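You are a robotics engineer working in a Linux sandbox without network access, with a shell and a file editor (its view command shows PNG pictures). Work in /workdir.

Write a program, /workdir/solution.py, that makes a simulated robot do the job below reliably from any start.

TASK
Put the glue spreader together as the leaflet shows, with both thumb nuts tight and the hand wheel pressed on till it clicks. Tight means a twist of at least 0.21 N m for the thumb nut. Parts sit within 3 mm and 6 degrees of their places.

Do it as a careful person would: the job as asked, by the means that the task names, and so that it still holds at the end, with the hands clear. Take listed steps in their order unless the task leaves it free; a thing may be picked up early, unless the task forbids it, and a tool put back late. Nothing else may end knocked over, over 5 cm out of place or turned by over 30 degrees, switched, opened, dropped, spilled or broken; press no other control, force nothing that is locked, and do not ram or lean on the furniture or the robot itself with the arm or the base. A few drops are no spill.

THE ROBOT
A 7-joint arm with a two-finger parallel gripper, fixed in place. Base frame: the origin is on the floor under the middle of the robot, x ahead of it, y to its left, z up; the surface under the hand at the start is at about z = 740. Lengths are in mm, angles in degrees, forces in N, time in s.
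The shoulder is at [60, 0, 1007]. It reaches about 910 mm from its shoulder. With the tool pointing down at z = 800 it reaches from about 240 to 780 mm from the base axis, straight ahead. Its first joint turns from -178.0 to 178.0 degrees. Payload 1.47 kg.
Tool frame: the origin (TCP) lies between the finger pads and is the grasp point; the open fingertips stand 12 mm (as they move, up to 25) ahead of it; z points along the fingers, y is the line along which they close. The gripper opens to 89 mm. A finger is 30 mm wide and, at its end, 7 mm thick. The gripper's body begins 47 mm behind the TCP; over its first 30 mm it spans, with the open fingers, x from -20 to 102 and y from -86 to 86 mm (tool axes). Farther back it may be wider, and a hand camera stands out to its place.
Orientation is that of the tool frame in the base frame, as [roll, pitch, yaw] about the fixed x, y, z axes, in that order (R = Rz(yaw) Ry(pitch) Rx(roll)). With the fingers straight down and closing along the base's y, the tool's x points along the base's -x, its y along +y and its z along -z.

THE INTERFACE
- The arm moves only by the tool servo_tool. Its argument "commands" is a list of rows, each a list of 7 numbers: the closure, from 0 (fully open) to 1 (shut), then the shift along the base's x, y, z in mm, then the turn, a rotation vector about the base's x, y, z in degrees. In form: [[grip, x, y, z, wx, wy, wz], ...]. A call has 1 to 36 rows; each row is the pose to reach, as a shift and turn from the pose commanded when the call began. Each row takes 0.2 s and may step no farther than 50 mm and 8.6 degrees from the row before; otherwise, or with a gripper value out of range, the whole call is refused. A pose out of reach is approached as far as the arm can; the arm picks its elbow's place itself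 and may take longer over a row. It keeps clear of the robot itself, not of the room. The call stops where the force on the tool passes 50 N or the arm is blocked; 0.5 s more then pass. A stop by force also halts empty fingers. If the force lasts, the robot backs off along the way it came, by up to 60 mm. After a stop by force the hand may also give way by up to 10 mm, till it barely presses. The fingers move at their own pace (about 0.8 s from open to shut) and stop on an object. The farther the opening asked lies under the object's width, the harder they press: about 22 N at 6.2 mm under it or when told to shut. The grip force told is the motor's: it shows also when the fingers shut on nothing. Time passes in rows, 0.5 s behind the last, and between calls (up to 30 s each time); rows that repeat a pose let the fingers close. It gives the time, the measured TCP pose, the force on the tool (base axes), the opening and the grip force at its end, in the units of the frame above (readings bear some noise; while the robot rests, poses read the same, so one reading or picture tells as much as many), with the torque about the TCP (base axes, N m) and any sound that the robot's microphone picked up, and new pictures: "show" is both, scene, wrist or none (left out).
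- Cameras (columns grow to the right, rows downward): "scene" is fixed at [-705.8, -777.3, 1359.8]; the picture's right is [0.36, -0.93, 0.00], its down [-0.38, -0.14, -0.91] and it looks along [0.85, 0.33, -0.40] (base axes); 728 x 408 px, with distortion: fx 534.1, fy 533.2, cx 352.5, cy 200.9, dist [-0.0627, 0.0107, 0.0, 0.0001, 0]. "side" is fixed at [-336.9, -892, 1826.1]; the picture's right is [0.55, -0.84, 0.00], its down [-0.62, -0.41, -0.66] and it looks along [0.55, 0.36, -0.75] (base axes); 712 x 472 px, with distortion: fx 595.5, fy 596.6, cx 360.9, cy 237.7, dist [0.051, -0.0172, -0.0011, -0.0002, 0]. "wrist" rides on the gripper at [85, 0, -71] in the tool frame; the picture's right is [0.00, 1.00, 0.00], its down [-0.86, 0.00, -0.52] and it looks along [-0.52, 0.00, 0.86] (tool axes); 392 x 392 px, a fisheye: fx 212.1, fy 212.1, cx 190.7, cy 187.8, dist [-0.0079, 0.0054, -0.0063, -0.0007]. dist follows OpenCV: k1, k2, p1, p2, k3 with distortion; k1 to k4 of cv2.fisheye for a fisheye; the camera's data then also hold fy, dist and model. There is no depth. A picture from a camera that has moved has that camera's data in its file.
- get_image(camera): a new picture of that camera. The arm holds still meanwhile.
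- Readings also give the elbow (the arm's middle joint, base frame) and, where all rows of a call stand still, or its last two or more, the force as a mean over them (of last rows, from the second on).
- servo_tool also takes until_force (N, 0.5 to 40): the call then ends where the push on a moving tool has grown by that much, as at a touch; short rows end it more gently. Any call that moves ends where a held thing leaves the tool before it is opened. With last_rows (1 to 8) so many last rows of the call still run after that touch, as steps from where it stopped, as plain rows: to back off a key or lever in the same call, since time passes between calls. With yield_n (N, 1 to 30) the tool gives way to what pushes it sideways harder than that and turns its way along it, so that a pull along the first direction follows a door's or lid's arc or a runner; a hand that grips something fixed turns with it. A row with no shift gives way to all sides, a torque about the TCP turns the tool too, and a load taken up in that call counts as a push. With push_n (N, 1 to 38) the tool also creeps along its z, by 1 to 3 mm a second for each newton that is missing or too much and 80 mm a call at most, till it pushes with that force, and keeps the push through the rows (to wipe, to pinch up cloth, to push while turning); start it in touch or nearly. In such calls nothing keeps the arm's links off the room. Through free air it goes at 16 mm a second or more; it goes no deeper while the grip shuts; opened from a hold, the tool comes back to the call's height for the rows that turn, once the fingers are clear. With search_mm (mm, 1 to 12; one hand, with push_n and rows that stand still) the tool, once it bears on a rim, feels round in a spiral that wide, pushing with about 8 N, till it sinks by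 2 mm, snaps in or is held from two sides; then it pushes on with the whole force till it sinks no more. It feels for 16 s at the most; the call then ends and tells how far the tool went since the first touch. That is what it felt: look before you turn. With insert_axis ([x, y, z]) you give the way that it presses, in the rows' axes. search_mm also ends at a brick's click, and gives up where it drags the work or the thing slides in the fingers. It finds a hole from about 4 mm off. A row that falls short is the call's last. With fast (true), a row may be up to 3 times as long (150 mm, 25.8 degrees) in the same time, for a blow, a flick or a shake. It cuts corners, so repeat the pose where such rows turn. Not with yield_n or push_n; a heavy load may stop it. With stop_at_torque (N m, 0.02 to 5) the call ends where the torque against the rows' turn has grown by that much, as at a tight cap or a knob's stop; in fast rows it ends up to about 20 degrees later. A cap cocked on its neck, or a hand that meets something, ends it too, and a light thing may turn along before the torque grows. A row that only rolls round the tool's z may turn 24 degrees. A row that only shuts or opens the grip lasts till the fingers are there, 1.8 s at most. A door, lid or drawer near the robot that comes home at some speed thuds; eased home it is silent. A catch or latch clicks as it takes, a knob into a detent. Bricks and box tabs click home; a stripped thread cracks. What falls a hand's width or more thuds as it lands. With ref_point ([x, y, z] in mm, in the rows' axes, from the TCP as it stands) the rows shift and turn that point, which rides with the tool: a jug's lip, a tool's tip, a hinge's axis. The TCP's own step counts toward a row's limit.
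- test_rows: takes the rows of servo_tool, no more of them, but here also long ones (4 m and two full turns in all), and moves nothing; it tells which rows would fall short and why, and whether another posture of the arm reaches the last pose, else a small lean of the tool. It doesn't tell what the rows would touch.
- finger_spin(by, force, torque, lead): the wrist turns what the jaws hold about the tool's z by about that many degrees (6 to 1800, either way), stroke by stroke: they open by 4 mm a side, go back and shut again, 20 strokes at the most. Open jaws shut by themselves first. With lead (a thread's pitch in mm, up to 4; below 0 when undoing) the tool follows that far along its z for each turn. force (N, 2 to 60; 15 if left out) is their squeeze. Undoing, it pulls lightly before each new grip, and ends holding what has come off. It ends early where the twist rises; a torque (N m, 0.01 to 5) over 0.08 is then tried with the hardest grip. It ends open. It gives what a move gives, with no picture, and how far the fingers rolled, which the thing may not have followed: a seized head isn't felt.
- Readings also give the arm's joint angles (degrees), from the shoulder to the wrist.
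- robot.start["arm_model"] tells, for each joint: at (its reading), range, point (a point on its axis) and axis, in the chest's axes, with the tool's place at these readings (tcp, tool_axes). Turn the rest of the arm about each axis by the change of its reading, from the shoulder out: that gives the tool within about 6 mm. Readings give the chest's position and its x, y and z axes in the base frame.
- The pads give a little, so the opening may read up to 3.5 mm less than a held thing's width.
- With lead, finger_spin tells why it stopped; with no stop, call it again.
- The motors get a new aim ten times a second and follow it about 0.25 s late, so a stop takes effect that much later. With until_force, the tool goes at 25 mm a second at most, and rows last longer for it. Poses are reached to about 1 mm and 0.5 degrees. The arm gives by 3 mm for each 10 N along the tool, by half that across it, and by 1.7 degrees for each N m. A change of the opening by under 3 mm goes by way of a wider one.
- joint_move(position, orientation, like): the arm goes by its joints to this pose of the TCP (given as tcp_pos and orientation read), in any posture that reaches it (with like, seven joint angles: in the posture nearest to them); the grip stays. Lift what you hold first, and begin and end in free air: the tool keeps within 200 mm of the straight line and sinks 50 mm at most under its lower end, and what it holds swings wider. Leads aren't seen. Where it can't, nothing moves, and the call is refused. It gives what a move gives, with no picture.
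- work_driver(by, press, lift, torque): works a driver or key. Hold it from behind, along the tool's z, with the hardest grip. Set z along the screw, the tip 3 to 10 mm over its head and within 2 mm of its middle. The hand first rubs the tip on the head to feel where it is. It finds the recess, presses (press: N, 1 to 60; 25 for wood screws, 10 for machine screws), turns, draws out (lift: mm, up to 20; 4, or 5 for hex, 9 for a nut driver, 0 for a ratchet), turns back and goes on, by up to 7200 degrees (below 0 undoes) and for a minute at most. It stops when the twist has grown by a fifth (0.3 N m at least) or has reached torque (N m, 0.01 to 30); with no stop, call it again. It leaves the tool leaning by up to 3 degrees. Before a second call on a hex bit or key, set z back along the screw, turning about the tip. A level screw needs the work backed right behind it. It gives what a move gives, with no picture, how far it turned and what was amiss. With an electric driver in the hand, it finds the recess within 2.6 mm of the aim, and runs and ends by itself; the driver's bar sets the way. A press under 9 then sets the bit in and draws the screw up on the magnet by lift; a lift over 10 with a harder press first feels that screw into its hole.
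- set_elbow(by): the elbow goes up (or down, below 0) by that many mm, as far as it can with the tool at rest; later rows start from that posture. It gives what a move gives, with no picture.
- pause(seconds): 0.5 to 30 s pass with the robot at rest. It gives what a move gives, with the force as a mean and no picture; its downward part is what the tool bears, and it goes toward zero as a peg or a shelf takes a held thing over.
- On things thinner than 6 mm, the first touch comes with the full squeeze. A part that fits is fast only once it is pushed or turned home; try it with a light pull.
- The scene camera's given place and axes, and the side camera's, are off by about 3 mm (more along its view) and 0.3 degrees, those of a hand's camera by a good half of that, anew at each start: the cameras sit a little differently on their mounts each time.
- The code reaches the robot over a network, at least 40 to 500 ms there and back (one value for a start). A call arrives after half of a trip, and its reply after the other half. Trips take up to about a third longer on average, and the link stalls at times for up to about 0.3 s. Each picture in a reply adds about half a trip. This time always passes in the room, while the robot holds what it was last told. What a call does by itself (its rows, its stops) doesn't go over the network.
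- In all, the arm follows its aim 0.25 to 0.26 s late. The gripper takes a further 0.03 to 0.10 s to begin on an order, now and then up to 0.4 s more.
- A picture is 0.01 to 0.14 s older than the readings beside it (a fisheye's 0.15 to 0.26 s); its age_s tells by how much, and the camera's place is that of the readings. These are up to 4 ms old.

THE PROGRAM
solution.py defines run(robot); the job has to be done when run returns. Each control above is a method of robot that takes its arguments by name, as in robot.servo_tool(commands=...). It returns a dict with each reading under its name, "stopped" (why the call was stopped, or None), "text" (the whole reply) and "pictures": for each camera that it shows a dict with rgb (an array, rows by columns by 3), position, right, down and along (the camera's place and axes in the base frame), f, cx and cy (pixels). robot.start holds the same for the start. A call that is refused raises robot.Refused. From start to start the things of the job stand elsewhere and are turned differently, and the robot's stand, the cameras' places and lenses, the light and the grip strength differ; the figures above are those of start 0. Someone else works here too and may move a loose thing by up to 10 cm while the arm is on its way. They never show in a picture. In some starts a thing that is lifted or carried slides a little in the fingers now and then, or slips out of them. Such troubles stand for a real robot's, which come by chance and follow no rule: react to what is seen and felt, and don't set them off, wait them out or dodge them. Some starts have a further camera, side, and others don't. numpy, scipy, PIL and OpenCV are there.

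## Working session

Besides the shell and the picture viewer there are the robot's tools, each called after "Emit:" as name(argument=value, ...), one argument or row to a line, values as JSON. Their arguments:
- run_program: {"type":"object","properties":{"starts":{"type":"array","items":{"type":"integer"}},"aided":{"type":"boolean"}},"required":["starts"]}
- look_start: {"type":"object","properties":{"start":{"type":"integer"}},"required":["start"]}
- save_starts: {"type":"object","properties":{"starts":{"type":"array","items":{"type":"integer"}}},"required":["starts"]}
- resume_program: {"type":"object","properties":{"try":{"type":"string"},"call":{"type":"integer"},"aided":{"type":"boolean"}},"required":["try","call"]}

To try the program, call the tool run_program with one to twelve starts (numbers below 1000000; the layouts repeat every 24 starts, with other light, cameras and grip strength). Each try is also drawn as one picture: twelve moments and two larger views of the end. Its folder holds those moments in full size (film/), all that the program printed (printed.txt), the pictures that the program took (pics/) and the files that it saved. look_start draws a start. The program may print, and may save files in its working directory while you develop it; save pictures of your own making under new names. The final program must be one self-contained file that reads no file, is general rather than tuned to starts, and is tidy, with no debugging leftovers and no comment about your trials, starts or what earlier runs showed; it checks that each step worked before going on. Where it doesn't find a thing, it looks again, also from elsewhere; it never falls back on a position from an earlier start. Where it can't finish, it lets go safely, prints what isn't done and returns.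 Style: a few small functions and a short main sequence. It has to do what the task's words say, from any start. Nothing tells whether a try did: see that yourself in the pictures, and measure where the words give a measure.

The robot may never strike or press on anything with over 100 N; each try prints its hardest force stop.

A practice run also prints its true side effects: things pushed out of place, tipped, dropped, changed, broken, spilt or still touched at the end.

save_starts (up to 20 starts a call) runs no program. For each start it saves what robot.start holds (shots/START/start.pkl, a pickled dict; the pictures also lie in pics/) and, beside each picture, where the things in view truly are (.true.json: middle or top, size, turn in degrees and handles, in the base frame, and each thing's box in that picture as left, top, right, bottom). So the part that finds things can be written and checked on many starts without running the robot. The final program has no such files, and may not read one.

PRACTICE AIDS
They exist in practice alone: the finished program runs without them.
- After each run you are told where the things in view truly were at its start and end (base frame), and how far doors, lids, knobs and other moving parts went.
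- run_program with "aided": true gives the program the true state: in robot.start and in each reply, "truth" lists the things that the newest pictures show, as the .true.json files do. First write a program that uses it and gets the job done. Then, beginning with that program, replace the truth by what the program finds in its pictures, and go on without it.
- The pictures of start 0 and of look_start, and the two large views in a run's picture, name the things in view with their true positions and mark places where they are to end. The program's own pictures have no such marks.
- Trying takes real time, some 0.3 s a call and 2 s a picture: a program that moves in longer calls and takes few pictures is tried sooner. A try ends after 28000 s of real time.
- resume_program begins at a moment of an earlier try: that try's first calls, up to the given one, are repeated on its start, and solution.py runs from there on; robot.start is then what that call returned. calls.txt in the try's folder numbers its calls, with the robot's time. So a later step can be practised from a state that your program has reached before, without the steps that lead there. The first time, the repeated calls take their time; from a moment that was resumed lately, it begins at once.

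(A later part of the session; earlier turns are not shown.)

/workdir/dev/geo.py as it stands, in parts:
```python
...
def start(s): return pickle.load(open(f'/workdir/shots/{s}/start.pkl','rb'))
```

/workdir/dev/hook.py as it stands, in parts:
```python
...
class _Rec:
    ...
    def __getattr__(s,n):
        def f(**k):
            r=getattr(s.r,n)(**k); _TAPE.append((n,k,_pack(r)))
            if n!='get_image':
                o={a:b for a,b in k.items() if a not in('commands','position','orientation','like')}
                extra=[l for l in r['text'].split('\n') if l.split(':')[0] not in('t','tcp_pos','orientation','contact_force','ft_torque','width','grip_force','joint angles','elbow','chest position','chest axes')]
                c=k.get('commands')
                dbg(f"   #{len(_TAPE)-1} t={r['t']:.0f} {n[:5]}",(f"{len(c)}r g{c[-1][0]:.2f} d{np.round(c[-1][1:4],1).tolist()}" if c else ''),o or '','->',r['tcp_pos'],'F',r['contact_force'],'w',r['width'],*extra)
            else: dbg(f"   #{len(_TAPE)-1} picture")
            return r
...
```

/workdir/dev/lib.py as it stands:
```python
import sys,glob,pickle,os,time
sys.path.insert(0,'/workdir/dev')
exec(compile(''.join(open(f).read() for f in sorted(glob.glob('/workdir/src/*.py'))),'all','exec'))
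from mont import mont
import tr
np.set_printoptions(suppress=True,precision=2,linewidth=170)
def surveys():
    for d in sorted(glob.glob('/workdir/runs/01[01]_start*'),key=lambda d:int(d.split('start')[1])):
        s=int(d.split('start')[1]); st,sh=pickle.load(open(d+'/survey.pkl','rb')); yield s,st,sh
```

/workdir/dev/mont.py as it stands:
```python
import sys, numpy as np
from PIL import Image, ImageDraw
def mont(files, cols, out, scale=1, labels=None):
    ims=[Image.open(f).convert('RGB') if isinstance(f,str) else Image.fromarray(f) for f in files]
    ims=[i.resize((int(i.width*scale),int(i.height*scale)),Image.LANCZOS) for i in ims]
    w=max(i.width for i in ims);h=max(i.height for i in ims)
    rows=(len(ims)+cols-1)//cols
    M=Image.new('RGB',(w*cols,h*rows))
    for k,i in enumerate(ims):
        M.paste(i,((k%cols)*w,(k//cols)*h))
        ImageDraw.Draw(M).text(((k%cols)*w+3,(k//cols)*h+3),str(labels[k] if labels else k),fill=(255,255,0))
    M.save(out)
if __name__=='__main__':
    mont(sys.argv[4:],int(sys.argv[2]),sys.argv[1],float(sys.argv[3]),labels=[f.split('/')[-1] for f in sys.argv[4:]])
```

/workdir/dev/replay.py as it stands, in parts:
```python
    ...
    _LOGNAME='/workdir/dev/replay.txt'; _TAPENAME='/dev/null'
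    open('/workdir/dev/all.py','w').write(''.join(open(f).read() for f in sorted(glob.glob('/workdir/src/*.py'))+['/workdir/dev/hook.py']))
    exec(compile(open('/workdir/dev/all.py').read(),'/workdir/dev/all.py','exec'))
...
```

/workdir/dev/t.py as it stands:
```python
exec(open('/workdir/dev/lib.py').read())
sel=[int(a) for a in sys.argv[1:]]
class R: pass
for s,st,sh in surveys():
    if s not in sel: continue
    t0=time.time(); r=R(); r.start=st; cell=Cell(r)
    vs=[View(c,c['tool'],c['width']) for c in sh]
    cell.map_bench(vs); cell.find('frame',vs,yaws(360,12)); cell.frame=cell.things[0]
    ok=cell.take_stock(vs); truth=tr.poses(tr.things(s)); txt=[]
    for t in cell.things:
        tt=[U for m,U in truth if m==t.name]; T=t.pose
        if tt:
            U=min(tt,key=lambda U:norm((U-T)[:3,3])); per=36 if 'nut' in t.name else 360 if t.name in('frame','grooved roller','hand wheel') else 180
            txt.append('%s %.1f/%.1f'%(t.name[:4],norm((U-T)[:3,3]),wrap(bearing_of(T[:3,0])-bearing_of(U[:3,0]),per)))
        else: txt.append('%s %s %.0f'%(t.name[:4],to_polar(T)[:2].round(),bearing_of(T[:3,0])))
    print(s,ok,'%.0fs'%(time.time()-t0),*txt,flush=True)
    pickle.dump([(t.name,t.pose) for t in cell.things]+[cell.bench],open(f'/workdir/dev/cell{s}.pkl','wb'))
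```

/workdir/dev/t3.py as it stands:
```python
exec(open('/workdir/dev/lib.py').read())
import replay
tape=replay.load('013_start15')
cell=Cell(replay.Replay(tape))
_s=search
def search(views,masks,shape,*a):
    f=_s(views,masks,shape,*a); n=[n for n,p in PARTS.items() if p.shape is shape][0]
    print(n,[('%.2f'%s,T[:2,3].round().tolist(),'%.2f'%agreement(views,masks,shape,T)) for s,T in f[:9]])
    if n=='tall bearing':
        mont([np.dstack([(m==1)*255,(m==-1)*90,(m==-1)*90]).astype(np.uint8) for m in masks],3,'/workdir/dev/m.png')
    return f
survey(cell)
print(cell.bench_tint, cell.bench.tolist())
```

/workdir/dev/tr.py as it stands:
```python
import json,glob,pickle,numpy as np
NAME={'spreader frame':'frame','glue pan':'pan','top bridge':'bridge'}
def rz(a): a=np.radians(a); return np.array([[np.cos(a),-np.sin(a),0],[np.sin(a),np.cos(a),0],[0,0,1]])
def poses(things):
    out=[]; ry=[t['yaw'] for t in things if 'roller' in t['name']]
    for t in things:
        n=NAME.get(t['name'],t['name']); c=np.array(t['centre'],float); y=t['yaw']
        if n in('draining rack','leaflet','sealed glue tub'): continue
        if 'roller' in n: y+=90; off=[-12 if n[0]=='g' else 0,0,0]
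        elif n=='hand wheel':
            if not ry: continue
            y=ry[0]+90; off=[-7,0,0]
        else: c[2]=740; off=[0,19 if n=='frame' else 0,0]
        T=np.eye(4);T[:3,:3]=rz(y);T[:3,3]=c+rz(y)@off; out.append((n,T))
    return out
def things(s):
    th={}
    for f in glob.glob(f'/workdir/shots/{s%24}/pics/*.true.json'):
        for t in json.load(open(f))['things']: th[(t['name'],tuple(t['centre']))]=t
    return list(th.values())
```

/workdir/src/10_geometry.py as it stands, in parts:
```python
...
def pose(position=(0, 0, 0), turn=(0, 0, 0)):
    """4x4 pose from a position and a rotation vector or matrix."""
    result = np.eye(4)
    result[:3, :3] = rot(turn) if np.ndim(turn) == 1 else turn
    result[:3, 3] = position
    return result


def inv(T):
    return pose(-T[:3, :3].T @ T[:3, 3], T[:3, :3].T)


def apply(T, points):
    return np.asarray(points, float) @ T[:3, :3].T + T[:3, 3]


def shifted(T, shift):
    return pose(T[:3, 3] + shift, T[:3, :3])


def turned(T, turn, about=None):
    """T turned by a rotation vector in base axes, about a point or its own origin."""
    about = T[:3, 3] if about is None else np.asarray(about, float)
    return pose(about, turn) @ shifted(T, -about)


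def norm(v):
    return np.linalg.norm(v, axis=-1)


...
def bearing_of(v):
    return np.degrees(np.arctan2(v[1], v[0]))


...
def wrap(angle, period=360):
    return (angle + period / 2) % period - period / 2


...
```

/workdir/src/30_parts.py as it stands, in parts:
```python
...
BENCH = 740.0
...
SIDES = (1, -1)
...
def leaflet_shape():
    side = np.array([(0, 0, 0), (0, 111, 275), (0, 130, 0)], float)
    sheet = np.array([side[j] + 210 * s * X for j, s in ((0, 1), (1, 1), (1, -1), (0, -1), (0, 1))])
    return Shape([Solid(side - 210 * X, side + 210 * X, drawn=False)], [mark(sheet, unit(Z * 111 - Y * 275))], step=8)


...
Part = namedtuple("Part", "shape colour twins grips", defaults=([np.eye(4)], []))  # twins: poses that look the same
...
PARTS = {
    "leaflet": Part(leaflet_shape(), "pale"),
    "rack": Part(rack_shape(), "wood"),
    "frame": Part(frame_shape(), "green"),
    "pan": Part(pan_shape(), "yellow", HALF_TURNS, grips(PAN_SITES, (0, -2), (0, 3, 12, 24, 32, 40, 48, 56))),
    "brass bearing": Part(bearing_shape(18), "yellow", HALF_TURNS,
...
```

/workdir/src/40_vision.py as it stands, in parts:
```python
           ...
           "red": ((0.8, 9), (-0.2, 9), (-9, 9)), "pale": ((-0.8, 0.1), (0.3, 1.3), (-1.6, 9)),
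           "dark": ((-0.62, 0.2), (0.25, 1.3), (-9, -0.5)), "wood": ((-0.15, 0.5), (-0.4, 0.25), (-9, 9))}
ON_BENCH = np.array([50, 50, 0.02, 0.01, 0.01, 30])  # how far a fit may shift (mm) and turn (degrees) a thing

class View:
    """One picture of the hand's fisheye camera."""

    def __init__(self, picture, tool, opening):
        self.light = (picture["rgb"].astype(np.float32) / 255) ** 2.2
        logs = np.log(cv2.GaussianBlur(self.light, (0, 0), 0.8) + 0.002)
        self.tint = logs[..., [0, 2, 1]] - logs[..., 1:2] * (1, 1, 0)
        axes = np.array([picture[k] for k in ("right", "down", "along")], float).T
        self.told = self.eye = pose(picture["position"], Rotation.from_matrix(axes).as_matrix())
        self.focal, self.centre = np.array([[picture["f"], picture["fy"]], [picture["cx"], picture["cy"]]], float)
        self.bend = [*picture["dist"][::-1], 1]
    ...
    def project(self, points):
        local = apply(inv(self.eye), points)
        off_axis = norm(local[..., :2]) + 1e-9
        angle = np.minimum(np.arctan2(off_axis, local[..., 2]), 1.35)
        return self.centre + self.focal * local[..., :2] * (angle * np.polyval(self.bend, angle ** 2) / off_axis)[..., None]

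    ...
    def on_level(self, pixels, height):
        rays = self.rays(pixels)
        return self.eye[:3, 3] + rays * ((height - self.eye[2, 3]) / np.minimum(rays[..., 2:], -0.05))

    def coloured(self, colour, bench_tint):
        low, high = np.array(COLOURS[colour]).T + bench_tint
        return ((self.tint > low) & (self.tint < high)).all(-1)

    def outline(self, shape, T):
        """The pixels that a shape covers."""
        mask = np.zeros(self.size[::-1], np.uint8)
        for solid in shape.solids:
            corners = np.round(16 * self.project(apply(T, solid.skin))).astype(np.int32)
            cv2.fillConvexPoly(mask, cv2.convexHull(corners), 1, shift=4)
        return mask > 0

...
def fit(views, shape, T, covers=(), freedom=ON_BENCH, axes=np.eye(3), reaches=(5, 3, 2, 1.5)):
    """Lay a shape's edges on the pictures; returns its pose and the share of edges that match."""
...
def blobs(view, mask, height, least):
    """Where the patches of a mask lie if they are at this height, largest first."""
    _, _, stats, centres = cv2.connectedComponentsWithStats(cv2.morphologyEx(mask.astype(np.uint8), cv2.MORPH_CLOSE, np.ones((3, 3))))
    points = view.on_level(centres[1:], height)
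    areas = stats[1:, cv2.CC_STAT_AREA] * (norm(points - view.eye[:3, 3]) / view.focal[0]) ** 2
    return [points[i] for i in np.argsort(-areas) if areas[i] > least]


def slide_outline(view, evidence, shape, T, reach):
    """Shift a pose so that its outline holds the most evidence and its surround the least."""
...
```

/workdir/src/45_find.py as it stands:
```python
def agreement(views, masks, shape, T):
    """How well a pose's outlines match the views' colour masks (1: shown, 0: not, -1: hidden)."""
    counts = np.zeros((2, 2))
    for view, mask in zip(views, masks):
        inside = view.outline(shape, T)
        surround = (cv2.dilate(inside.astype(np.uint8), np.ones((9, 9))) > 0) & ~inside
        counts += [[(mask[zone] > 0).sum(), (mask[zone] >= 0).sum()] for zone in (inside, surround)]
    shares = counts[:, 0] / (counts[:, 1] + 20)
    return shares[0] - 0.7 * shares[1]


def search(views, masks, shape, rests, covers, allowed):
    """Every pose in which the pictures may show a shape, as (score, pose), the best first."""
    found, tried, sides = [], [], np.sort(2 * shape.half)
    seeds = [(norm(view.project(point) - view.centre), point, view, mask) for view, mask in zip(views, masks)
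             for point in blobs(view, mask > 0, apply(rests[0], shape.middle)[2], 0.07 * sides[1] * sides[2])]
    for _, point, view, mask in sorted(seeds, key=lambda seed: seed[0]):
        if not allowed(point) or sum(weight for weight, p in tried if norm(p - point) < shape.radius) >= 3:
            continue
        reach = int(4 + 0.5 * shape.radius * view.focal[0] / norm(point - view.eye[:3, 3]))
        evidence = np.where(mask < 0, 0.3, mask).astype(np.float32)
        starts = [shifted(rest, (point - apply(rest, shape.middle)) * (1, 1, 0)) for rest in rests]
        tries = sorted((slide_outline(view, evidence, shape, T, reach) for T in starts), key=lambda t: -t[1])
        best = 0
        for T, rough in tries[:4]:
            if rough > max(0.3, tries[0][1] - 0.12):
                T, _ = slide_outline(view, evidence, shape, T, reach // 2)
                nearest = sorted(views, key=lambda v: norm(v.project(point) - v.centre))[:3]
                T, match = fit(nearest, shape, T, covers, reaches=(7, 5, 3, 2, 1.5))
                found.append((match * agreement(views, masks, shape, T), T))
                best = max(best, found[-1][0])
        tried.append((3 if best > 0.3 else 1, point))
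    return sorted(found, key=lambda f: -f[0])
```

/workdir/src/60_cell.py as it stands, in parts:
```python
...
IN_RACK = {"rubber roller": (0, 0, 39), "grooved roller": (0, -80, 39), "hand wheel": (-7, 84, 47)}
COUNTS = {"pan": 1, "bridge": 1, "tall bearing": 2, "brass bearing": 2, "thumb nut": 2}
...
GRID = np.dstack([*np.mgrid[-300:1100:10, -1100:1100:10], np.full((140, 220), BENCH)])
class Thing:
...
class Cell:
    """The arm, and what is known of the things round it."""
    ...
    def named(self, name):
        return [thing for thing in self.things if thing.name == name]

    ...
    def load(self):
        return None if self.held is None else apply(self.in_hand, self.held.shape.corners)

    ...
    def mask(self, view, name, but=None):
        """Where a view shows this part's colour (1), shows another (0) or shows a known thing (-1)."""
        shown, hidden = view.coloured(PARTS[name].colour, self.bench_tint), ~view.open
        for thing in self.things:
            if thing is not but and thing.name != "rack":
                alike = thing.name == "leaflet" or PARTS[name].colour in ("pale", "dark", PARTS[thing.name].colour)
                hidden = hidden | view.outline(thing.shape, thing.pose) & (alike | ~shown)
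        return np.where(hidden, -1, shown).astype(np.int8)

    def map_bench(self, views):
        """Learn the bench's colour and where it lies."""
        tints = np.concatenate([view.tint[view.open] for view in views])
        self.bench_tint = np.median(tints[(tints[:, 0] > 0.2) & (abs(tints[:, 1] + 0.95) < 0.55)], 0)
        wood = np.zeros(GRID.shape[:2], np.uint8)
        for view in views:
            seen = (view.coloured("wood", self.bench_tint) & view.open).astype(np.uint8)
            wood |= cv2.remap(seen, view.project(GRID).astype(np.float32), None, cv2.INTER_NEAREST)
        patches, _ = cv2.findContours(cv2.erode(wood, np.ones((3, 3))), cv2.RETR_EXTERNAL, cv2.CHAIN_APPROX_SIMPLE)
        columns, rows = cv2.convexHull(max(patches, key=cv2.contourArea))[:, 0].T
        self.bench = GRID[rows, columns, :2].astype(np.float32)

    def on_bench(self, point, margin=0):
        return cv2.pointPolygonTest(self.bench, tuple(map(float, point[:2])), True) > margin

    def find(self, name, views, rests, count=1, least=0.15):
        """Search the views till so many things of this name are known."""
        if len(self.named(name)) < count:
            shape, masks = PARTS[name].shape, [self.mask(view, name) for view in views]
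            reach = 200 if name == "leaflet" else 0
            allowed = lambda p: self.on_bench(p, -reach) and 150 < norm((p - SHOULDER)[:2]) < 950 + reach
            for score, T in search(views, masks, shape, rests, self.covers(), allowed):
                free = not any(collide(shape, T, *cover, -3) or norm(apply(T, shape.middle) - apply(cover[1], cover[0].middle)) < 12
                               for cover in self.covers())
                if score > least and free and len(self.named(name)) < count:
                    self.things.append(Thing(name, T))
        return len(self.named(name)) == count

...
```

```bash
cd /workdir && python3 - <<'E'
import re
def sub(f,a,b):
    s=open(f).read(); assert s.count(a)==1,(f,a,s.count(a)); open(f,'w').write(s.replace(a,b))
sub('src/40_vision.py','''"wood": ((-0.15, 0.5), (-0.4, 0.25), (-9, 9))}''','''"wood": ((-0.15, 0.5), (-0.4, 0.25), (-9, 9)),
           "white": ((-0.8, 0.1), (0.3, 1.3), (0.45, 9))}''')
sub('src/30_parts.py','Part(leaflet_shape(), "pale")','Part(leaflet_shape(), "white")')
s=open('src/45_find.py').read()
a=s.index('def agreement'); b=s.index('def search')
s=s[:a]+'''

def agreement(views, masks, shape, T):
    """How well a pose's outlines match the patches that they lie on (masks: patch numbers, -1 where hidden)."""
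    total, weights = 0, 3
    for view, mask in zip(views, masks):
        inside = view.outline(shape, T) & (mask >= 0)
        patches = mask[inside & (mask > 0)]
        weight = np.sqrt(inside.sum())
        total += weight * len(patches) / ((inside | np.isin(mask, np.unique(patches))).sum() + 1)
        weights += weight
    return total / weights


'''+s[b:]
s=s.replace("np.where(mask < 0, 0.3, mask)","np.where(mask < 0, 0.3, mask > 0)")
open('src/45_find.py','w').write(s)
sub('src/60_cell.py','''        """Where a view shows this part's colour (1), shows another (0) or shows a known thing (-1)."""''','''        """Number the patches of this part's colour; -1 marks what the hand and known things hide."""''')
sub('src/60_cell.py','''        return np.where(hidden, -1, shown).astype(np.int8)''','''        gaps = np.ones((15, 15) if name == "leaflet" else (3, 3))
        patches = cv2.connectedComponents(cv2.morphologyEx(shown.astype(np.uint8), cv2.MORPH_CLOSE, gaps) & ~hidden)[1]
        return np.where(hidden, -1, patches)''')
sub('src/40_vision.py','''cv2.connectedComponentsWithStats(cv2.morphologyEx(mask.astype(np.uint8), cv2.MORPH_CLOSE, np.ones((3, 3))))''','''cv2.connectedComponentsWithStats(mask.astype(np.uint8))''')
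sub('dev/hook.py',"'chest position','chest axes')]","'chest position','chest axes') and not l.startswith('joints allow')]; extra=[l.replace('the force on the tool changed by as much as was asked; the commanded pose now lies on the row\\'s line, as far along as the tool got','TOUCH') for l in extra]")
E
export OMP_NUM_THREADS=1 OPENBLAS_NUM_THREADS=1; python3 dev/t3.py; (python3 dev/t.py 0 1 2 4 6 8 11 > dev/o1.txt &  python3 dev/t.py 12 15 16 19 21 22 > dev/o2.txt; wait); cat dev/o1.txt dev/o2.txt
```

```text
frame [('0.24', [644.0, -1.0], '0.55'), ('0.10', [634.0, 1.0], '0.46'), ('0.09', [622.0, 8.0], '0.41'), ('0.08', [615.0, 13.0], '0.38')]
leaflet [('0.26', [843.0, -21.0], '0.73'), ('0.13', [836.0, -50.0], '0.65'), ('0.10', [1001.0, -24.0], '0.47'), ('0.08', [805.0, -66.0], '0.46'), ('0.08', [1073.0, -34.0], '0.35'), ('0.07', [834.0, -119.0], '0.47'), ('0.06', [806.0, 47.0], '0.46'), ('0.04', [844.0, -187.0], '0.29'), ('0.03', [830.0, -163.0], '0.36')]
rubber roller [('0.44', [604.0, -312.0], '0.71'), ('0.44', [604.0, -312.0], '0.71')]
pan [('0.42', [481.0, 170.0], '0.93')]
bridge [('0.63', [725.0, 253.0], '0.91'), ('0.11', [649.0, -682.0], '0.38'), ('0.07', [534.0, -683.0], '0.32'), ('0.05', [711.0, -680.0], '0.29'), ('0.02', [449.0, 216.0], '0.13')]
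tall bearing [('0.46', [445.0, 254.0], '0.76'), ('0.22', [300.0, 288.0], '0.38'), ('0.22', [300.0, 288.0], '0.38'), ('0.22', [300.0, 288.0], '0.38'), ('0.22', [300.0, 288.0], '0.38'), ('0.22', [300.0, 288.0], '0.38'), ('0.22', [300.0, 288.0], '0.38'), ('0.22', [300.0, 288.0], '0.38'), ('0.19', [350.0, -699.0], '0.33')]
brass bearing [('0.49', [433.0, 494.0], '0.76'), ('0.49', [433.0, 494.0], '0.75'), ('0.49', [433.0, 494.0], '0.76'), ('0.49', [433.0, 494.0], '0.75'), ('0.40', [495.0, 463.0], '0.69'), ('0.40', [495.0, 463.0], '0.69'), ('0.04', [680.0, -319.0], '0.23'), ('0.03', [679.0, -318.0], '0.22'), ('0.03', [674.0, -322.0], '0.22')]
thumb nut [('0.44', [586.0, 319.0], '0.61'), ('0.43', [586.0, 319.0], '0.61'), ('0.41', [570.0, 424.0], '0.61'), ('0.40', [570.0, 424.0], '0.60'), ('0.02', [229.0, 631.0], '0.07'), ('0.01', [226.0, 626.0], '0.05'), ('0.01', [541.0, -197.0], '0.07'), ('0.01', [371.0, -408.0], '0.17'), ('0.01', [369.0, -406.0], '0.13')]
[ 0.46 -0.89 -1.3 ] [[210.0, 600.0], [220.0, 640.0], [300.0, 650.0], [990.0, 650.0], [1090.0, 550.0], [1090.0, -480.0], [1010.0, -690.0], [920.0, -720.0], [390.0, -690.0], [230.0, -670.0], [220.0, -650.0], [210.0, -120.0]]
0 True 20s fram 0.8/0.4 leaf [-40. 810.] -121 rack [-74. 607.] -123 rubb 0.9/0.0 groo 1.6/-0.1 hand 1.6/-0.7 pan 2.2/-0.1 brid 1.2/0.2 tall 1.7/-1.9 tall 1.0/-1.1 bras 0.9/1.8 bras 0.6/-1.2 thum 1.4/7.2 thum 2.1/-6.8
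1 True 18s fram 0.4/-0.1 leaf [  41. 1029.] -127 rack [  2. 714.] -46 rubb 1.0/0.8 groo 0.8/0.8 hand 1.2/0.7 pan 1.2/0.1 brid 1.5/0.0 tall 1.9/1.8 tall 1.8/1.0 bras 0.4/-1.0 bras 7.2/-2.8 thum 1.6/12.9 thum 1.2/-4.7
2 True 22s fram 3.2/-0.3 leaf [ -9. 763.] -85 rack [-50. 706.] -123 rubb 3.7/-0.1 groo 2.8/-0.2 hand 3.0/1.0 pan 3.4/-0.1 brid 0.6/-0.5 tall 0.5/-1.7 tall 1.1/1.6 bras 2.0/-0.7 bras 1.5/2.8 thum 2.1/-11.1 thum 2.2/6.2
4 True 23s fram 0.4/0.2 leaf [  1. 809.] -90 rack [-31. 482.] -57 rubb 1.0/1.0 groo 1.8/0.5 hand 0.8/-1.2 pan 2.3/0.5 brid 0.6/-0.4 tall 1.2/1.9 tall 1.1/2.4 bras 0.5/0.2 bras 0.6/1.8 thum 1.1/-7.5 thum 1.3/11.5
6 True 36s fram 0.9/-0.8 leaf [ 10. 821.] -96 rack [-15. 609.] -57 rubb 0.5/-0.4 groo 1.3/-0.4 hand 2.3/-0.4 pan 2.2/0.4 brid 0.7/-0.4 tall 2.4/-2.5 tall 2.4/0.0 bras 0.9/-0.1 bras 2.0/-0.3 thum 2.2/7.0 thum 1.6/7.1
8 True 34s fram 2.4/0.1 leaf [ 12. 789.] -90 rack [-27. 529.] -83 rubb 3.3/-0.2 groo 3.5/-0.2 hand 1.6/-0.1 pan 2.4/1.0 brid 2.2/-0.1 tall 2.3/-0.4 tall 2.2/0.5 bras 4.4/0.8 bras 1.5/-0.3 thum 3.2/7.4 thum 2.2/11.2
11 True 24s fram 4.0/0.4 leaf [  3. 893.] -86 rack [-20. 639.] -82 rubb 3.6/0.1 groo 3.3/-0.1 hand 2.3/-0.5 pan 6.4/0.1 brid 3.4/0.2 tall 4.1/0.2 tall 2.8/1.4 bras 3.9/1.7 bras 4.8/0.3 thum 5.5/7.2 thum 5.0/-9.3
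12 True 45s fram 1.3/-0.5 leaf [ 19. 784.] -103 rack [-11. 429.] -76 rubb 0.4/0.4 groo 1.3/0.5 hand 0.7/-0.1 pan 3.1/0.5 brid 1.5/0.3 tall 1.0/-0.8 tall 1.5/-0.1 bras 3.4/-3.8 bras 0.7/0.8 thum 1.3/1.8 thum 1.3/4.3
15 True 21s fram 0.5/0.3 leaf [ -2. 783.] -87 rack [-30. 628.] -64 rubb 1.1/0.0 groo 1.2/-0.0 hand 1.5/-0.4 pan 2.0/0.0 brid 2.1/0.5 tall 1.5/0.5 tall 1.3/-0.4 bras 1.4/0.1 bras 1.3/0.2 thum 1.7/1.8 thum 1.8/-12.0
16 True 19s fram 2.1/-0.2 leaf [-60. 858.] -138 rack [-77. 702.] -109 rubb 2.3/-0.2 groo 1.8/-0.3 hand 3.2/-0.1 pan 2.9/-1.1 brid 2.8/-0.0 tall 2.9/-2.5 tall 2.6/-0.3 bras 2.6/0.1 bras 1.7/-1.2 thum 2.0/-3.7 thum 1.5/-14.3
19 True 30s fram 0.8/-0.2 leaf [  9. 771.] -87 rack [-21. 591.] -86 rubb 1.4/0.3 groo 1.7/0.3 hand 1.4/1.8 pan 1.3/0.6 brid 1.5/-0.6 tall 1.4/-0.9 tall 1.2/-0.2 bras 1.7/-0.4 bras 1.8/0.4 thum 0.7/-5.0 thum 2.6/-2.9
21 True 20s fram 0.5/0.2 leaf [-21. 769.] -89 rack [-54. 770.] -113 rubb 1.1/0.3 groo 1.0/0.3 hand 0.8/0.1 pan 1.5/0.0 brid 0.6/-0.3 tall 0.9/-1.0 tall 1.0/-0.3 bras 1.0/0.2 bras 0.8/-0.2 thum 0.2/2.6 thum 1.6/-3.7
22 True 27s fram 2.2/0.4 leaf [ -5. 769.] -78 rack [-30. 536.] -91 rubb 1.2/0.5 groo 0.9/0.5 hand 0.9/0.5 pan 1.4/0.6 brid 2.1/-0.2 tall 1.8/-0.2 tall 3.0/0.3 bras 2.0/-0.2 bras 2.1/-1.6 thum 1.5/-2.9 thum 1.4/1.1
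```

```bash
cd /workdir && export OMP_NUM_THREADS=1 OPENBLAS_NUM_THREADS=1 && cat > dev/lay.py <<'E'
exec(open('/workdir/dev/lib.py').read())
class R: pass
def layout(s):
    r=R(); r.start=pickle.load(open(f'/workdir/shots/{s}/start.pkl','rb')); cell=Cell(r); th=tr.things(s)
    cell.things=[Thing(n,T) for n,T in tr.poses(th)]
    cell.frame=cell.named('frame')[0]
    for t in th:
        if t['name']=='leaflet': cell.leaf=t
        if 'tub' in t['name']: cell.tub=t
    if cell.named('rubber roller'): cell.things.append(Thing('rack',shifted(cell.named('rubber roller')[0].pose,-39*Z)))
    return cell
if __name__=='__main__':
  for s in range(24):
    c=layout(s); w=c.named('hand wheel'); 
    det=[T for n,T in pickle.load(open(f'dev/cell{s}.pkl','rb'))[:-1] if n=='leaflet'] if os.path.exists(f'dev/cell{s}.pkl') else []
    L=c.leaf
    print(s,len(c.things),'leaf',L['centre'],L['yaw'],L.get('size'),[ (apply(inv(T),L['centre']).round(),round(bearing_of(T[:3,0]))) for T in det],'tub-wheel',hasattr(c,'tub') and w and round(norm((c.tub['centre']-w[0].pose[:3,3])[:2])),hasattr(c,'tub') and c.tub.get('size'))
E
python3 dev/lay.py
```

```text
Traceback (most recent call last):
  File "/workdir/dev/lay.py", line 16, in <module>
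    L=c.leaf
      ^^^^^^
AttributeError: 'Cell' object has no attribute 'leaf'
```

```bash
cd /workdir && export OMP_NUM_THREADS=1 OPENBLAS_NUM_THREADS=1 && python3 - <<'E'
import sys; sys.path.insert(0,'dev')
import tr,collections
print(collections.Counter(t['name'] for s in range(24) for t in tr.things(s)))
print([t for t in tr.things(0) if t['name'] not in ('thumb nut',)][:3])
import pickle,glob,os
for f in sorted(glob.glob('dev/cell*.pkl')):
    c=pickle.load(open(f,'rb')); b=c[-1]
    import cv2,numpy as np
    (cx,cy),(w,h),a=cv2.minAreaRect(b)
    T=[T for n,T in c[:-1] if n=='leaflet'][0]
    if w>h: w,h,a=h,w,a-90
    a=(a+90)%180-90
    R=tr.rz(a)[:2,:2]
    print(f,'bench',round(cx),round(cy),round(w),round(h),round(a),'leaf in bench',((T[:2,3]-(cx,cy))@R).round(),round(np.degrees(np.arctan2(T[1,0],T[0,0]))-a))
E
```

```text
Counter({'brass bearing': 48, 'tall bearing': 48, 'thumb nut': 48, 'spreader frame': 24, 'glue pan': 24, 'grooved roller': 24, 'rubber roller': 24, 'top bridge': 24, 'hand wheel': 24, 'draining rack': 10})
[{'name': 'spreader frame', 'centre': [432.0, -389.0, 819.0], 'size': [216.0, 158.0, 158.0], 'yaw': -135.0, 'tilt': 0, 'foot_top_z': [740.0, 897.0], 'box': [327, 161, 420, 255]}, {'name': 'glue pan', 'centre': [537.0, -576.0, 756.0], 'size': [126.0, 58.0, 32.0], 'yaw': 172.0, 'tilt': 0, 'foot_top_z': [740.0, 772.0], 'box': [434, 203, 471, 237]}, {'name': 'brass bearing', 'centre': [710.0, -234.0, 749.0], 'size': [21.0, 34.0, 18.0], 'yaw': -27.0, 'tilt': 0, 'foot_top_z': [740.0, 758.0]}]
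dev/cell0.pkl bench 522 -478 891 1351 -45 leaf in bench [142.  79.] -76
dev/cell1.pkl bench 685 380 884 1336 45 leaf in bench [315.  93.] -172
dev/cell11.pkl bench 700 80 780 1360 0 leaf in bench [251. -34.] -86
dev/cell12.pkl bench 445 180 1290 1460 0 leaf in bench [357.  72.] -103
dev/cell15.pkl bench 640 -35 900 1370 0 leaf in bench [202.  10.] -87
dev/cell16.pkl bench 449 -548 880 1344 -45 leaf in bench [ 167. -109.] -92
dev/cell19.pkl bench 650 -15 880 1430 0 leaf in bench [172. 132.] -87
dev/cell2.pkl bench 650 -235 880 1370 0 leaf in bench [164. 118.] -85
dev/cell21.pkl bench 650 -325 880 1330 0 leaf in bench [128.  50.] -89
dev/cell22.pkl bench 675 -5 830 1390 0 leaf in bench [152. -57.] -78
dev/cell4.pkl bench 645 30 890 1440 0 leaf in bench [224. -13.] -90
dev/cell6.pkl bench 430 85 1320 1430 0 leaf in bench [438.  60.] -96
dev/cell8.pkl bench 650 35 880 1430 0 leaf in bench [182. 130.] -90
```

```bash
cd /workdir && export OMP_NUM_THREADS=1 OPENBLAS_NUM_THREADS=1 && python3 - <<'E'
def sub(f,a,b):
    s=open(f).read(); assert s.count(a)==1,(f,a,s.count(a)); open(f,'w').write(s.replace(a,b))
sub('src/60_cell.py','''        wood = np.zeros(GRID.shape[:2], np.uint8)
        for view in views:
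            seen = (view.coloured("wood", self.bench_tint) & view.open).astype(np.uint8)
            wood |= cv2.remap(seen, view.project(GRID).astype(np.float32), None, cv2.INTER_NEAREST)
        patches, _ = cv2.findContours(cv2.erode(wood, np.ones((3, 3))), cv2.RETR_EXTERNAL, cv2.CHAIN_APPROX_SIMPLE)
''','''        votes = sum(cv2.remap(np.float32(view.open * (view.coloured("wood", self.bench_tint) - 0.5)),
                              np.float32(view.project(GRID)), None, cv2.INTER_NEAREST) for view in views)
        patches, _ = cv2.findContours(cv2.erode(np.uint8(votes > 0), np.ones((5, 5))), cv2.RETR_EXTERNAL, cv2.CHAIN_APPROX_SIMPLE)
''')
E
cat > dev/t5.py <<'E'
exec(open('/workdir/dev/lib.py').read())
class R: pass
ims=[]
for s,st,sh in surveys():
    r=R(); r.start=st; cell=Cell(r)
    vs=[View(c,c['tool'],c['width']) for c in sh]
    cell.map_bench(vs)
    (cx,cy),(w,h),a=cv2.minAreaRect(cell.bench); print(s,len(vs),round(cx),round(cy),round(w),round(h),round(a))
    T=[T for n,T in pickle.load(open(f'dev/cell{s}.pkl','rb'))[:-1] if n=='leaflet'][0]
    k=max(range(len(vs)),key=lambda k:(vs[k].coloured('white',cell.bench_tint)&vs[k].open)[:150].sum()); v=vs[k]; im=sh[k]['rgb'].copy()
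    for p in v.project(apply(T,PARTS['leaflet'].shape.points)): cv2.circle(im,tuple(int(x) for x in p),1,(255,0,255),-1)
    B=np.c_[cell.bench,np.full(len(cell.bench),BENCH)]
    for a,b in zip(B,np.roll(B,1,0)):
        for p in v.project(np.linspace(a,b,30)): cv2.circle(im,tuple(int(x) for x in p),1,(0,255,0),-1)
    ims.append(im[:260])
mont(ims,4,'dev/m.png',labels=[s for s,_,_ in surveys()])
E
python3 dev/t5.py
```

```text
0 6 515 -474 1338 853 46
1 6 685 378 851 1317 46
2 6 655 -220 1320 870 90
4 6 655 80 870 1320 0
6 6 650 110 1360 880 90
8 6 655 35 1410 870 90
11 6 705 80 1320 770 90
12 6 655 225 1330 870 90
15 6 655 -20 1320 870 90
16 6 450 -547 1331 857 44
19 6 655 0 1360 870 90
21 6 655 -320 1300 870 90
22 6 680 20 820 1320 0
```

View /workdir/dev/m.png

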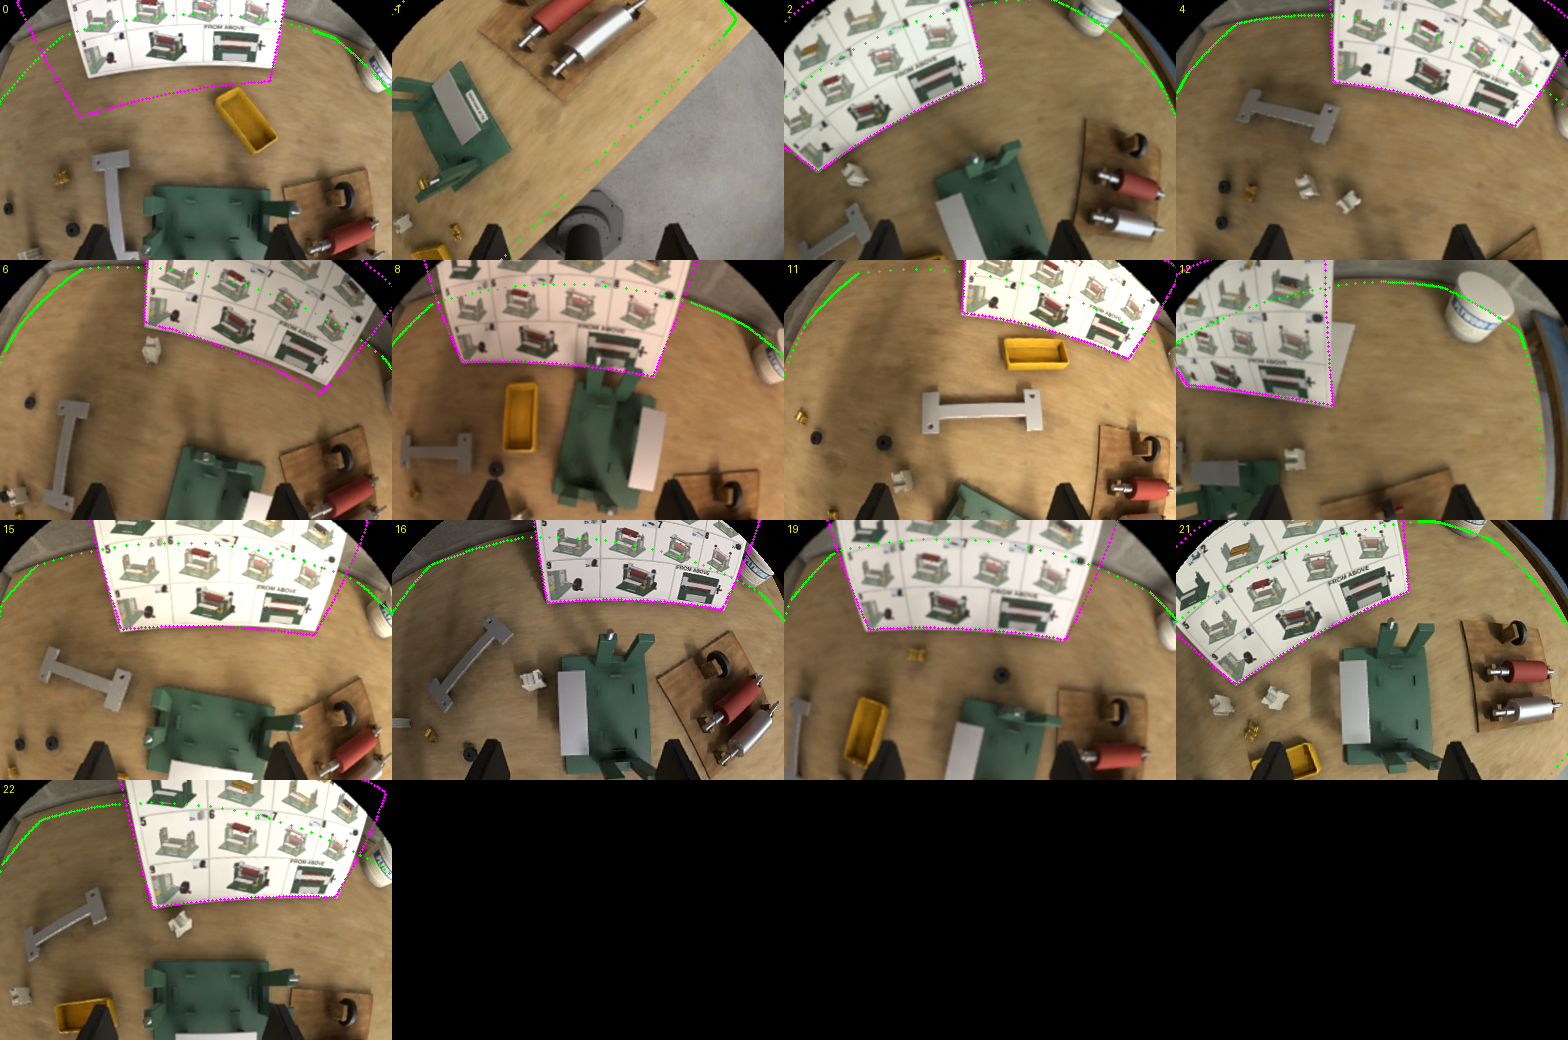

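```bash
cd /workdir && export OMP_NUM_THREADS=1 OPENBLAS_NUM_THREADS=1 && cat > src/45_find.py <<'E'


def agreement(views, masks, shape, T):
    """How well a pose's outlines match the colour patches that they lie on, from 0 to 1."""
    total, weights = 0, 3
    for view, mask in zip(views, masks):
        under = mask.patches[view.outline(shape, T)]
        visible, hits = (under >= 0).sum(), under[under > 0]
        total += np.sqrt(visible) * len(hits) / (visible + mask.sizes[np.unique(hits)].sum() - len(hits) + 1)
        weights += np.sqrt(visible)
    return total / weights


def climb(views, masks, shape, T):
    """Shift and turn a pose on the bench for as long as it agrees better."""
    best, step = agreement(views, masks, shape, T), shape.radius / 6
    while step > 2.5:
        moves = [shifted(T, s * step * axis) for s in SIDES for axis in (X, Y)]
        moves += [turned(T, Z * np.degrees(s * step / shape.radius), apply(T, shape.middle)) for s in SIDES]
        scores = [agreement(views, masks, shape, move) for move in moves]
        if max(scores) > best + 0.002:
            best, T = max(scores), moves[np.argmax(scores)]
        else:
            step /= 2
    return T


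def search(views, masks, shape, rests, covers, allowed):
    """Every pose in which the pictures may show a shape, as (score, pose), the best first."""
    found, tried, sides = [], [], np.sort(2 * shape.half)
    seeds = [(norm(view.project(point) - view.centre), point, view, mask) for view, mask in zip(views, masks)
             for point in blobs(view, mask, apply(rests[0], shape.middle)[2], 0.07 * sides[1] * sides[2])]
    for _, point, view, mask in sorted(seeds, key=lambda seed: seed[0]):
        if not allowed(point) or sum(weight for weight, p in tried if norm(p - point) < shape.radius) >= 3:
            continue
        reach = int(4 + 0.5 * shape.radius * view.focal[0] / norm(point - view.eye[:3, 3]))
        evidence = np.float32(np.where(mask.patches < 0, 0.3, mask.patches > 0))
        starts = [shifted(rest, (point - apply(rest, shape.middle)) * (1, 1, 0)) for rest in rests]
        tries = sorted((slide_outline(view, evidence, shape, T, reach) for T in starts), key=lambda t: -t[1])
        nearest = sorted(views, key=lambda v: norm(v.project(point) - v.centre))[:3]
        best = 0
        for T, rough in tries[:4]:
            if rough > max(0.3, tries[0][1] - 0.12):
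                T, match = fit(nearest, shape, climb(views, masks, shape, T), covers, reaches=(7, 5, 3, 2, 1.5))
                found.append((match * agreement(views, masks, shape, T), T))
                best = max(best, found[-1][0])
        tried.append((3 if best > 0.3 else 1, point))
    return sorted(found, key=lambda f: -f[0])
E
python3 - <<'E'
def sub(f,a,b):
    s=open(f).read(); assert s.count(a)==1,(f,a,s.count(a)); open(f,'w').write(s.replace(a,b))
sub('src/40_vision.py','''    _, _, stats, centres = cv2.connectedComponentsWithStats(mask.astype(np.uint8))
    points = view.on_level(centres[1:], height)
    areas = stats[1:, cv2.CC_STAT_AREA] * (norm''','''    points = view.on_level(mask.centres[1:], height)
    areas = mask.sizes[1:] * (norm''')
sub('src/40_vision.py','''

class View:''','''Mask = namedtuple("Mask", "patches sizes centres")  # patches: a number for each pixel, 0 for other colours, -1 if hidden


class View:''')
sub('src/60_cell.py','''        patches = cv2.connectedComponents(cv2.morphologyEx(shown.astype(np.uint8), cv2.MORPH_CLOSE, gaps) & ~hidden)[1]
        return np.where(hidden, -1, patches)''','''        _, patches, stats, centres = cv2.connectedComponentsWithStats(cv2.morphologyEx(np.uint8(shown), cv2.MORPH_CLOSE, gaps) & ~hidden)
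        return Mask(np.where(hidden, -1, patches), stats[:, cv2.CC_STAT_AREA], centres)''')
sub('src/60_cell.py','''"""Number the patches of this part's colour; -1 marks what the hand and known things hide."""''','''"""The patches of this part's colour, leaving out what the hand and known things hide."""''')
sub('src/60_cell.py','''if score > least and free and len''','''if score > least and free and self.on_bench(T[:3, 3]) and len''')
sub('dev/t.py','''    print(s,ok''','''    txt.append('\\n     '+' '.join(LOG)); LOG.clear()
    print(s,ok''')
sub('dev/t.py','''class R: pass''','''class R: pass
LOG=[]; _s=search
def search(views,masks,shape,*a):
    f=_s(views,masks,shape,*a); n=[n for n,p in PARTS.items() if p.shape is shape][0]; u=[]
    for sc,T in f:
        if all(norm((T-U)[:3,3])>shape.radius*.7 for _,U in u): u.append((sc,T))
    LOG.append(n[:4]+':'+'/'.join('%.0f'%(100*sc) for sc,_ in u[:COUNTS.get(n,1)+1])); return f''')
sub('dev/t.py',"        if tt:\n","        if tt and 0: pass\n        elif tt:\n")
sub('dev/t.py',"txt.append('%s %.1f/%.1f'%(t.name[:4],norm((U-T)[:3,3]),wrap(bearing_of(T[:3,0])-bearing_of(U[:3,0]),per)))","e=(norm((U-T)[:3,3]),wrap(bearing_of(T[:3,0])-bearing_of(U[:3,0]),per)); txt+=['%s %.1f/%.1f'%(t.name[:4],*e)]*int(e[0]>5 or abs(e[1])>4 and per>36)")
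E
(python3 dev/t.py 0 1 2 4 6 8 11 > dev/o1.txt &  python3 dev/t.py 12 15 16 19 21 22 > dev/o2.txt; wait); cat dev/o1.txt dev/o2.txt
```

```text
0 True 22s leaf [-41. 882.] -130 rack [-74. 607.] -123 
     fram:41 leaf:67 rubb:38 pan:45 brid:50/4 tall:51/35 bras:40/39/19 thum:45/37/1
1 True 21s leaf [ 27. 984.] -40 rack [  2. 714.] -46 bras 455.5/68.3 
     fram:37 leaf:62/0 rubb:36 pan:44 brid:58/4 tall:55/44/1 bras:32/31/30 thum:39/32/0
2 True 25s leaf [ -9. 763.] -85 rack [-50. 706.] -123 bras 2.1/8.0 
     fram:36 leaf:44/0 rubb:29 pan:39 brid:54/7 tall:46/27/5 bras:32/27/11 thum:35/31/0
4 True 21s leaf [  1. 809.] -90 rack [-31. 482.] -57 
     fram:33 leaf:56 rubb:38 pan:42 brid:36/5 tall:38/34/11 bras:37/28/10 thum:34/30/2
6 True 24s leaf [  9. 841.] -86 rack [-15. 609.] -57 
     fram:32 leaf:31/0 rubb:31 pan:37 brid:40/13 tall:38/36/16 bras:38/35/3 thum:32/27/11
8 True 38s leaf [ 12. 814.] -85 rack [-27. 529.] -83 
     fram:28 leaf:26/0 rubb:26 pan:40 brid:52/9 tall:38/23/8 bras:38/26/12 thum:26/24/6
11 True 22s leaf [  3. 894.] -86 rack [-20. 639.] -82 pan 6.5/0.0 thum 5.5/7.9 
     fram:34 leaf:56/0 rubb:39 pan:43 brid:45/4 tall:41/36/14 bras:37/30/14 thum:34/30/0
12 True 29s leaf [ 19. 784.] -103 rack [-11. 429.] -76 
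     fram:39 leaf:44/39 rubb:41 pan:33 brid:28 tall:43/34/15 bras:26/24/8 thum:36/34/2
15 True 21s leaf [ -2. 788.] -85 rack [-30. 628.] -64 
     fram:43 leaf:56/0 rubb:48 pan:43 brid:64/6 tall:45/21/10 bras:47/38/5 thum:46/41/2
16 True 17s leaf [-60. 858.] -138 rack [-77. 702.] -109 
     fram:45 leaf:71/0 rubb:40 pan:37 brid:59/5 tall:62/51/3 bras:41/35/26 thum:41/37/2
19 True 32s leaf [  9. 784.] -87 rack [-21. 591.] -86 
     fram:33 leaf:35 rubb:35 pan:37 brid:51/8 tall:32/29/8 bras:33/27/8 thum:26/21/4
21 True 19s leaf [-21. 774.] -89 rack [-54. 770.] -113 
     fram:41 leaf:50/0 rubb:38 pan:44 brid:57/5 tall:58/50/6 bras:43/31/20 thum:42/40/21
22 True 24s leaf [ -5. 769.] -78 rack [-30. 536.] -91 
     fram:43 leaf:54/0 rubb:47 pan:44 brid:60/5 tall:64/58/10 bras:45/43/19 thum:48/48/1
```

```bash
cd /workdir && export OMP_NUM_THREADS=1 OPENBLAS_NUM_THREADS=1 && python3 - <<'E'
def sub(f,a,b):
    s=open(f).read(); assert s.count(a)==1,(f,a,s.count(a)); open(f,'w').write(s.replace(a,b))
sub('src/40_vision.py','(0.45, 9))}','(0.2, 9))}')
sub('src/60_cell.py','''            if thing is not but and thing.name != "rack":
                alike = thing.name == "leaflet" or''','''            if thing is not but and not (thing.name == "rack" and name in IN_RACK):
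                alike = thing.name in ("leaflet", "rack") or''')
E
(python3 dev/t.py 0 1 2 4 6 8 11 > dev/o1.txt &  python3 dev/t.py 12 15 16 19 21 22 > dev/o2.txt; wait); cat dev/o1.txt dev/o2.txt; sed -i 's/(vs\[k\].coloured(.white.,cell.bench_tint)&vs\[k\].open)\[:150\].sum()/vs[k].outline(PARTS["leaflet"].shape,T).sum()/' dev/t5.py; python3 dev/t5.py >/dev/null
```

```text
0 True 15s leaf [-41. 882.] -130 rack [-74. 607.] -123 
     fram:41 leaf:65/0 rubb:38 pan:45 brid:50/4 tall:51/35 bras:40/39/2 thum:45/37/0
1 True 23s leaf [ 27. 984.] -40 rack [  2. 714.] -46 bras 7.6/0.3 
     fram:37 leaf:63/0 rubb:36 pan:44 brid:58/4 tall:55/44/1 bras:32/30 thum:39/32/0
2 True 27s leaf [ -9. 763.] -85 rack [-50. 706.] -123 bras 2.1/8.0 
     fram:36 leaf:44/0 rubb:29 pan:39 brid:54/7 tall:46/27/5 bras:32/27/4 thum:35/31/0
4 True 23s leaf [  1. 809.] -90 rack [-31. 482.] -57 
     fram:33 leaf:63/0 rubb:38 pan:42 brid:36/5 tall:38/34/11 bras:37/28/10 thum:34/30/2
6 True 26s leaf [  9. 838.] -87 rack [-15. 609.] -57 
     fram:32 leaf:35/0 rubb:31 pan:37 brid:40/13 tall:38/36/18 bras:38/35/3 thum:32/27/11
8 True 33s leaf [ 12. 801.] -90 rack [-27. 529.] -83 
     fram:28 leaf:39/0 rubb:26 pan:40 brid:52/9 tall:38/23/12 bras:38/26 thum:26/24/1
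11 True 15s leaf [  3. 894.] -86 rack [-20. 639.] -82 pan 6.5/0.0 thum 5.5/7.9 
     fram:34 leaf:56/0 rubb:39 pan:43 brid:45/4 tall:41/36/14 bras:37/30 thum:34/30/0
12 True 24s leaf [ 19. 784.] -103 rack [-11. 429.] -76 
     fram:39 leaf:47/11 rubb:41 pan:33 brid:28 tall:43/34/17 bras:26/24/4 thum:36/34/1
15 True 20s leaf [ -2. 788.] -85 rack [-30. 628.] -64 
     fram:43 leaf:55/7 rubb:48 pan:43 brid:64/6 tall:45/21/10 bras:47/38 thum:46/41/2
16 True 15s leaf [-60. 858.] -138 rack [-77. 702.] -109 
     fram:45 leaf:72/0 rubb:40 pan:37 brid:59/5 tall:62/51/3 bras:41/35 thum:41/37/2
19 True 33s leaf [  9. 784.] -87 rack [-21. 591.] -86 
     fram:33 leaf:35 rubb:35 pan:37 brid:51/8 tall:32/29/9 bras:33/27/8 thum:26/21/0
21 True 23s leaf [-21. 769.] -89 rack [-54. 770.] -113 
     fram:41 leaf:50/0 rubb:38 pan:44 brid:57/8 tall:58/50/9 bras:43/31/5 thum:42/40/18
22 True 19s leaf [ -5. 769.] -78 rack [-30. 536.] -91 
     fram:43 leaf:55/0 rubb:47 pan:44 brid:60/5 tall:64/58/10 bras:45/43/11 thum:48/48/1
```

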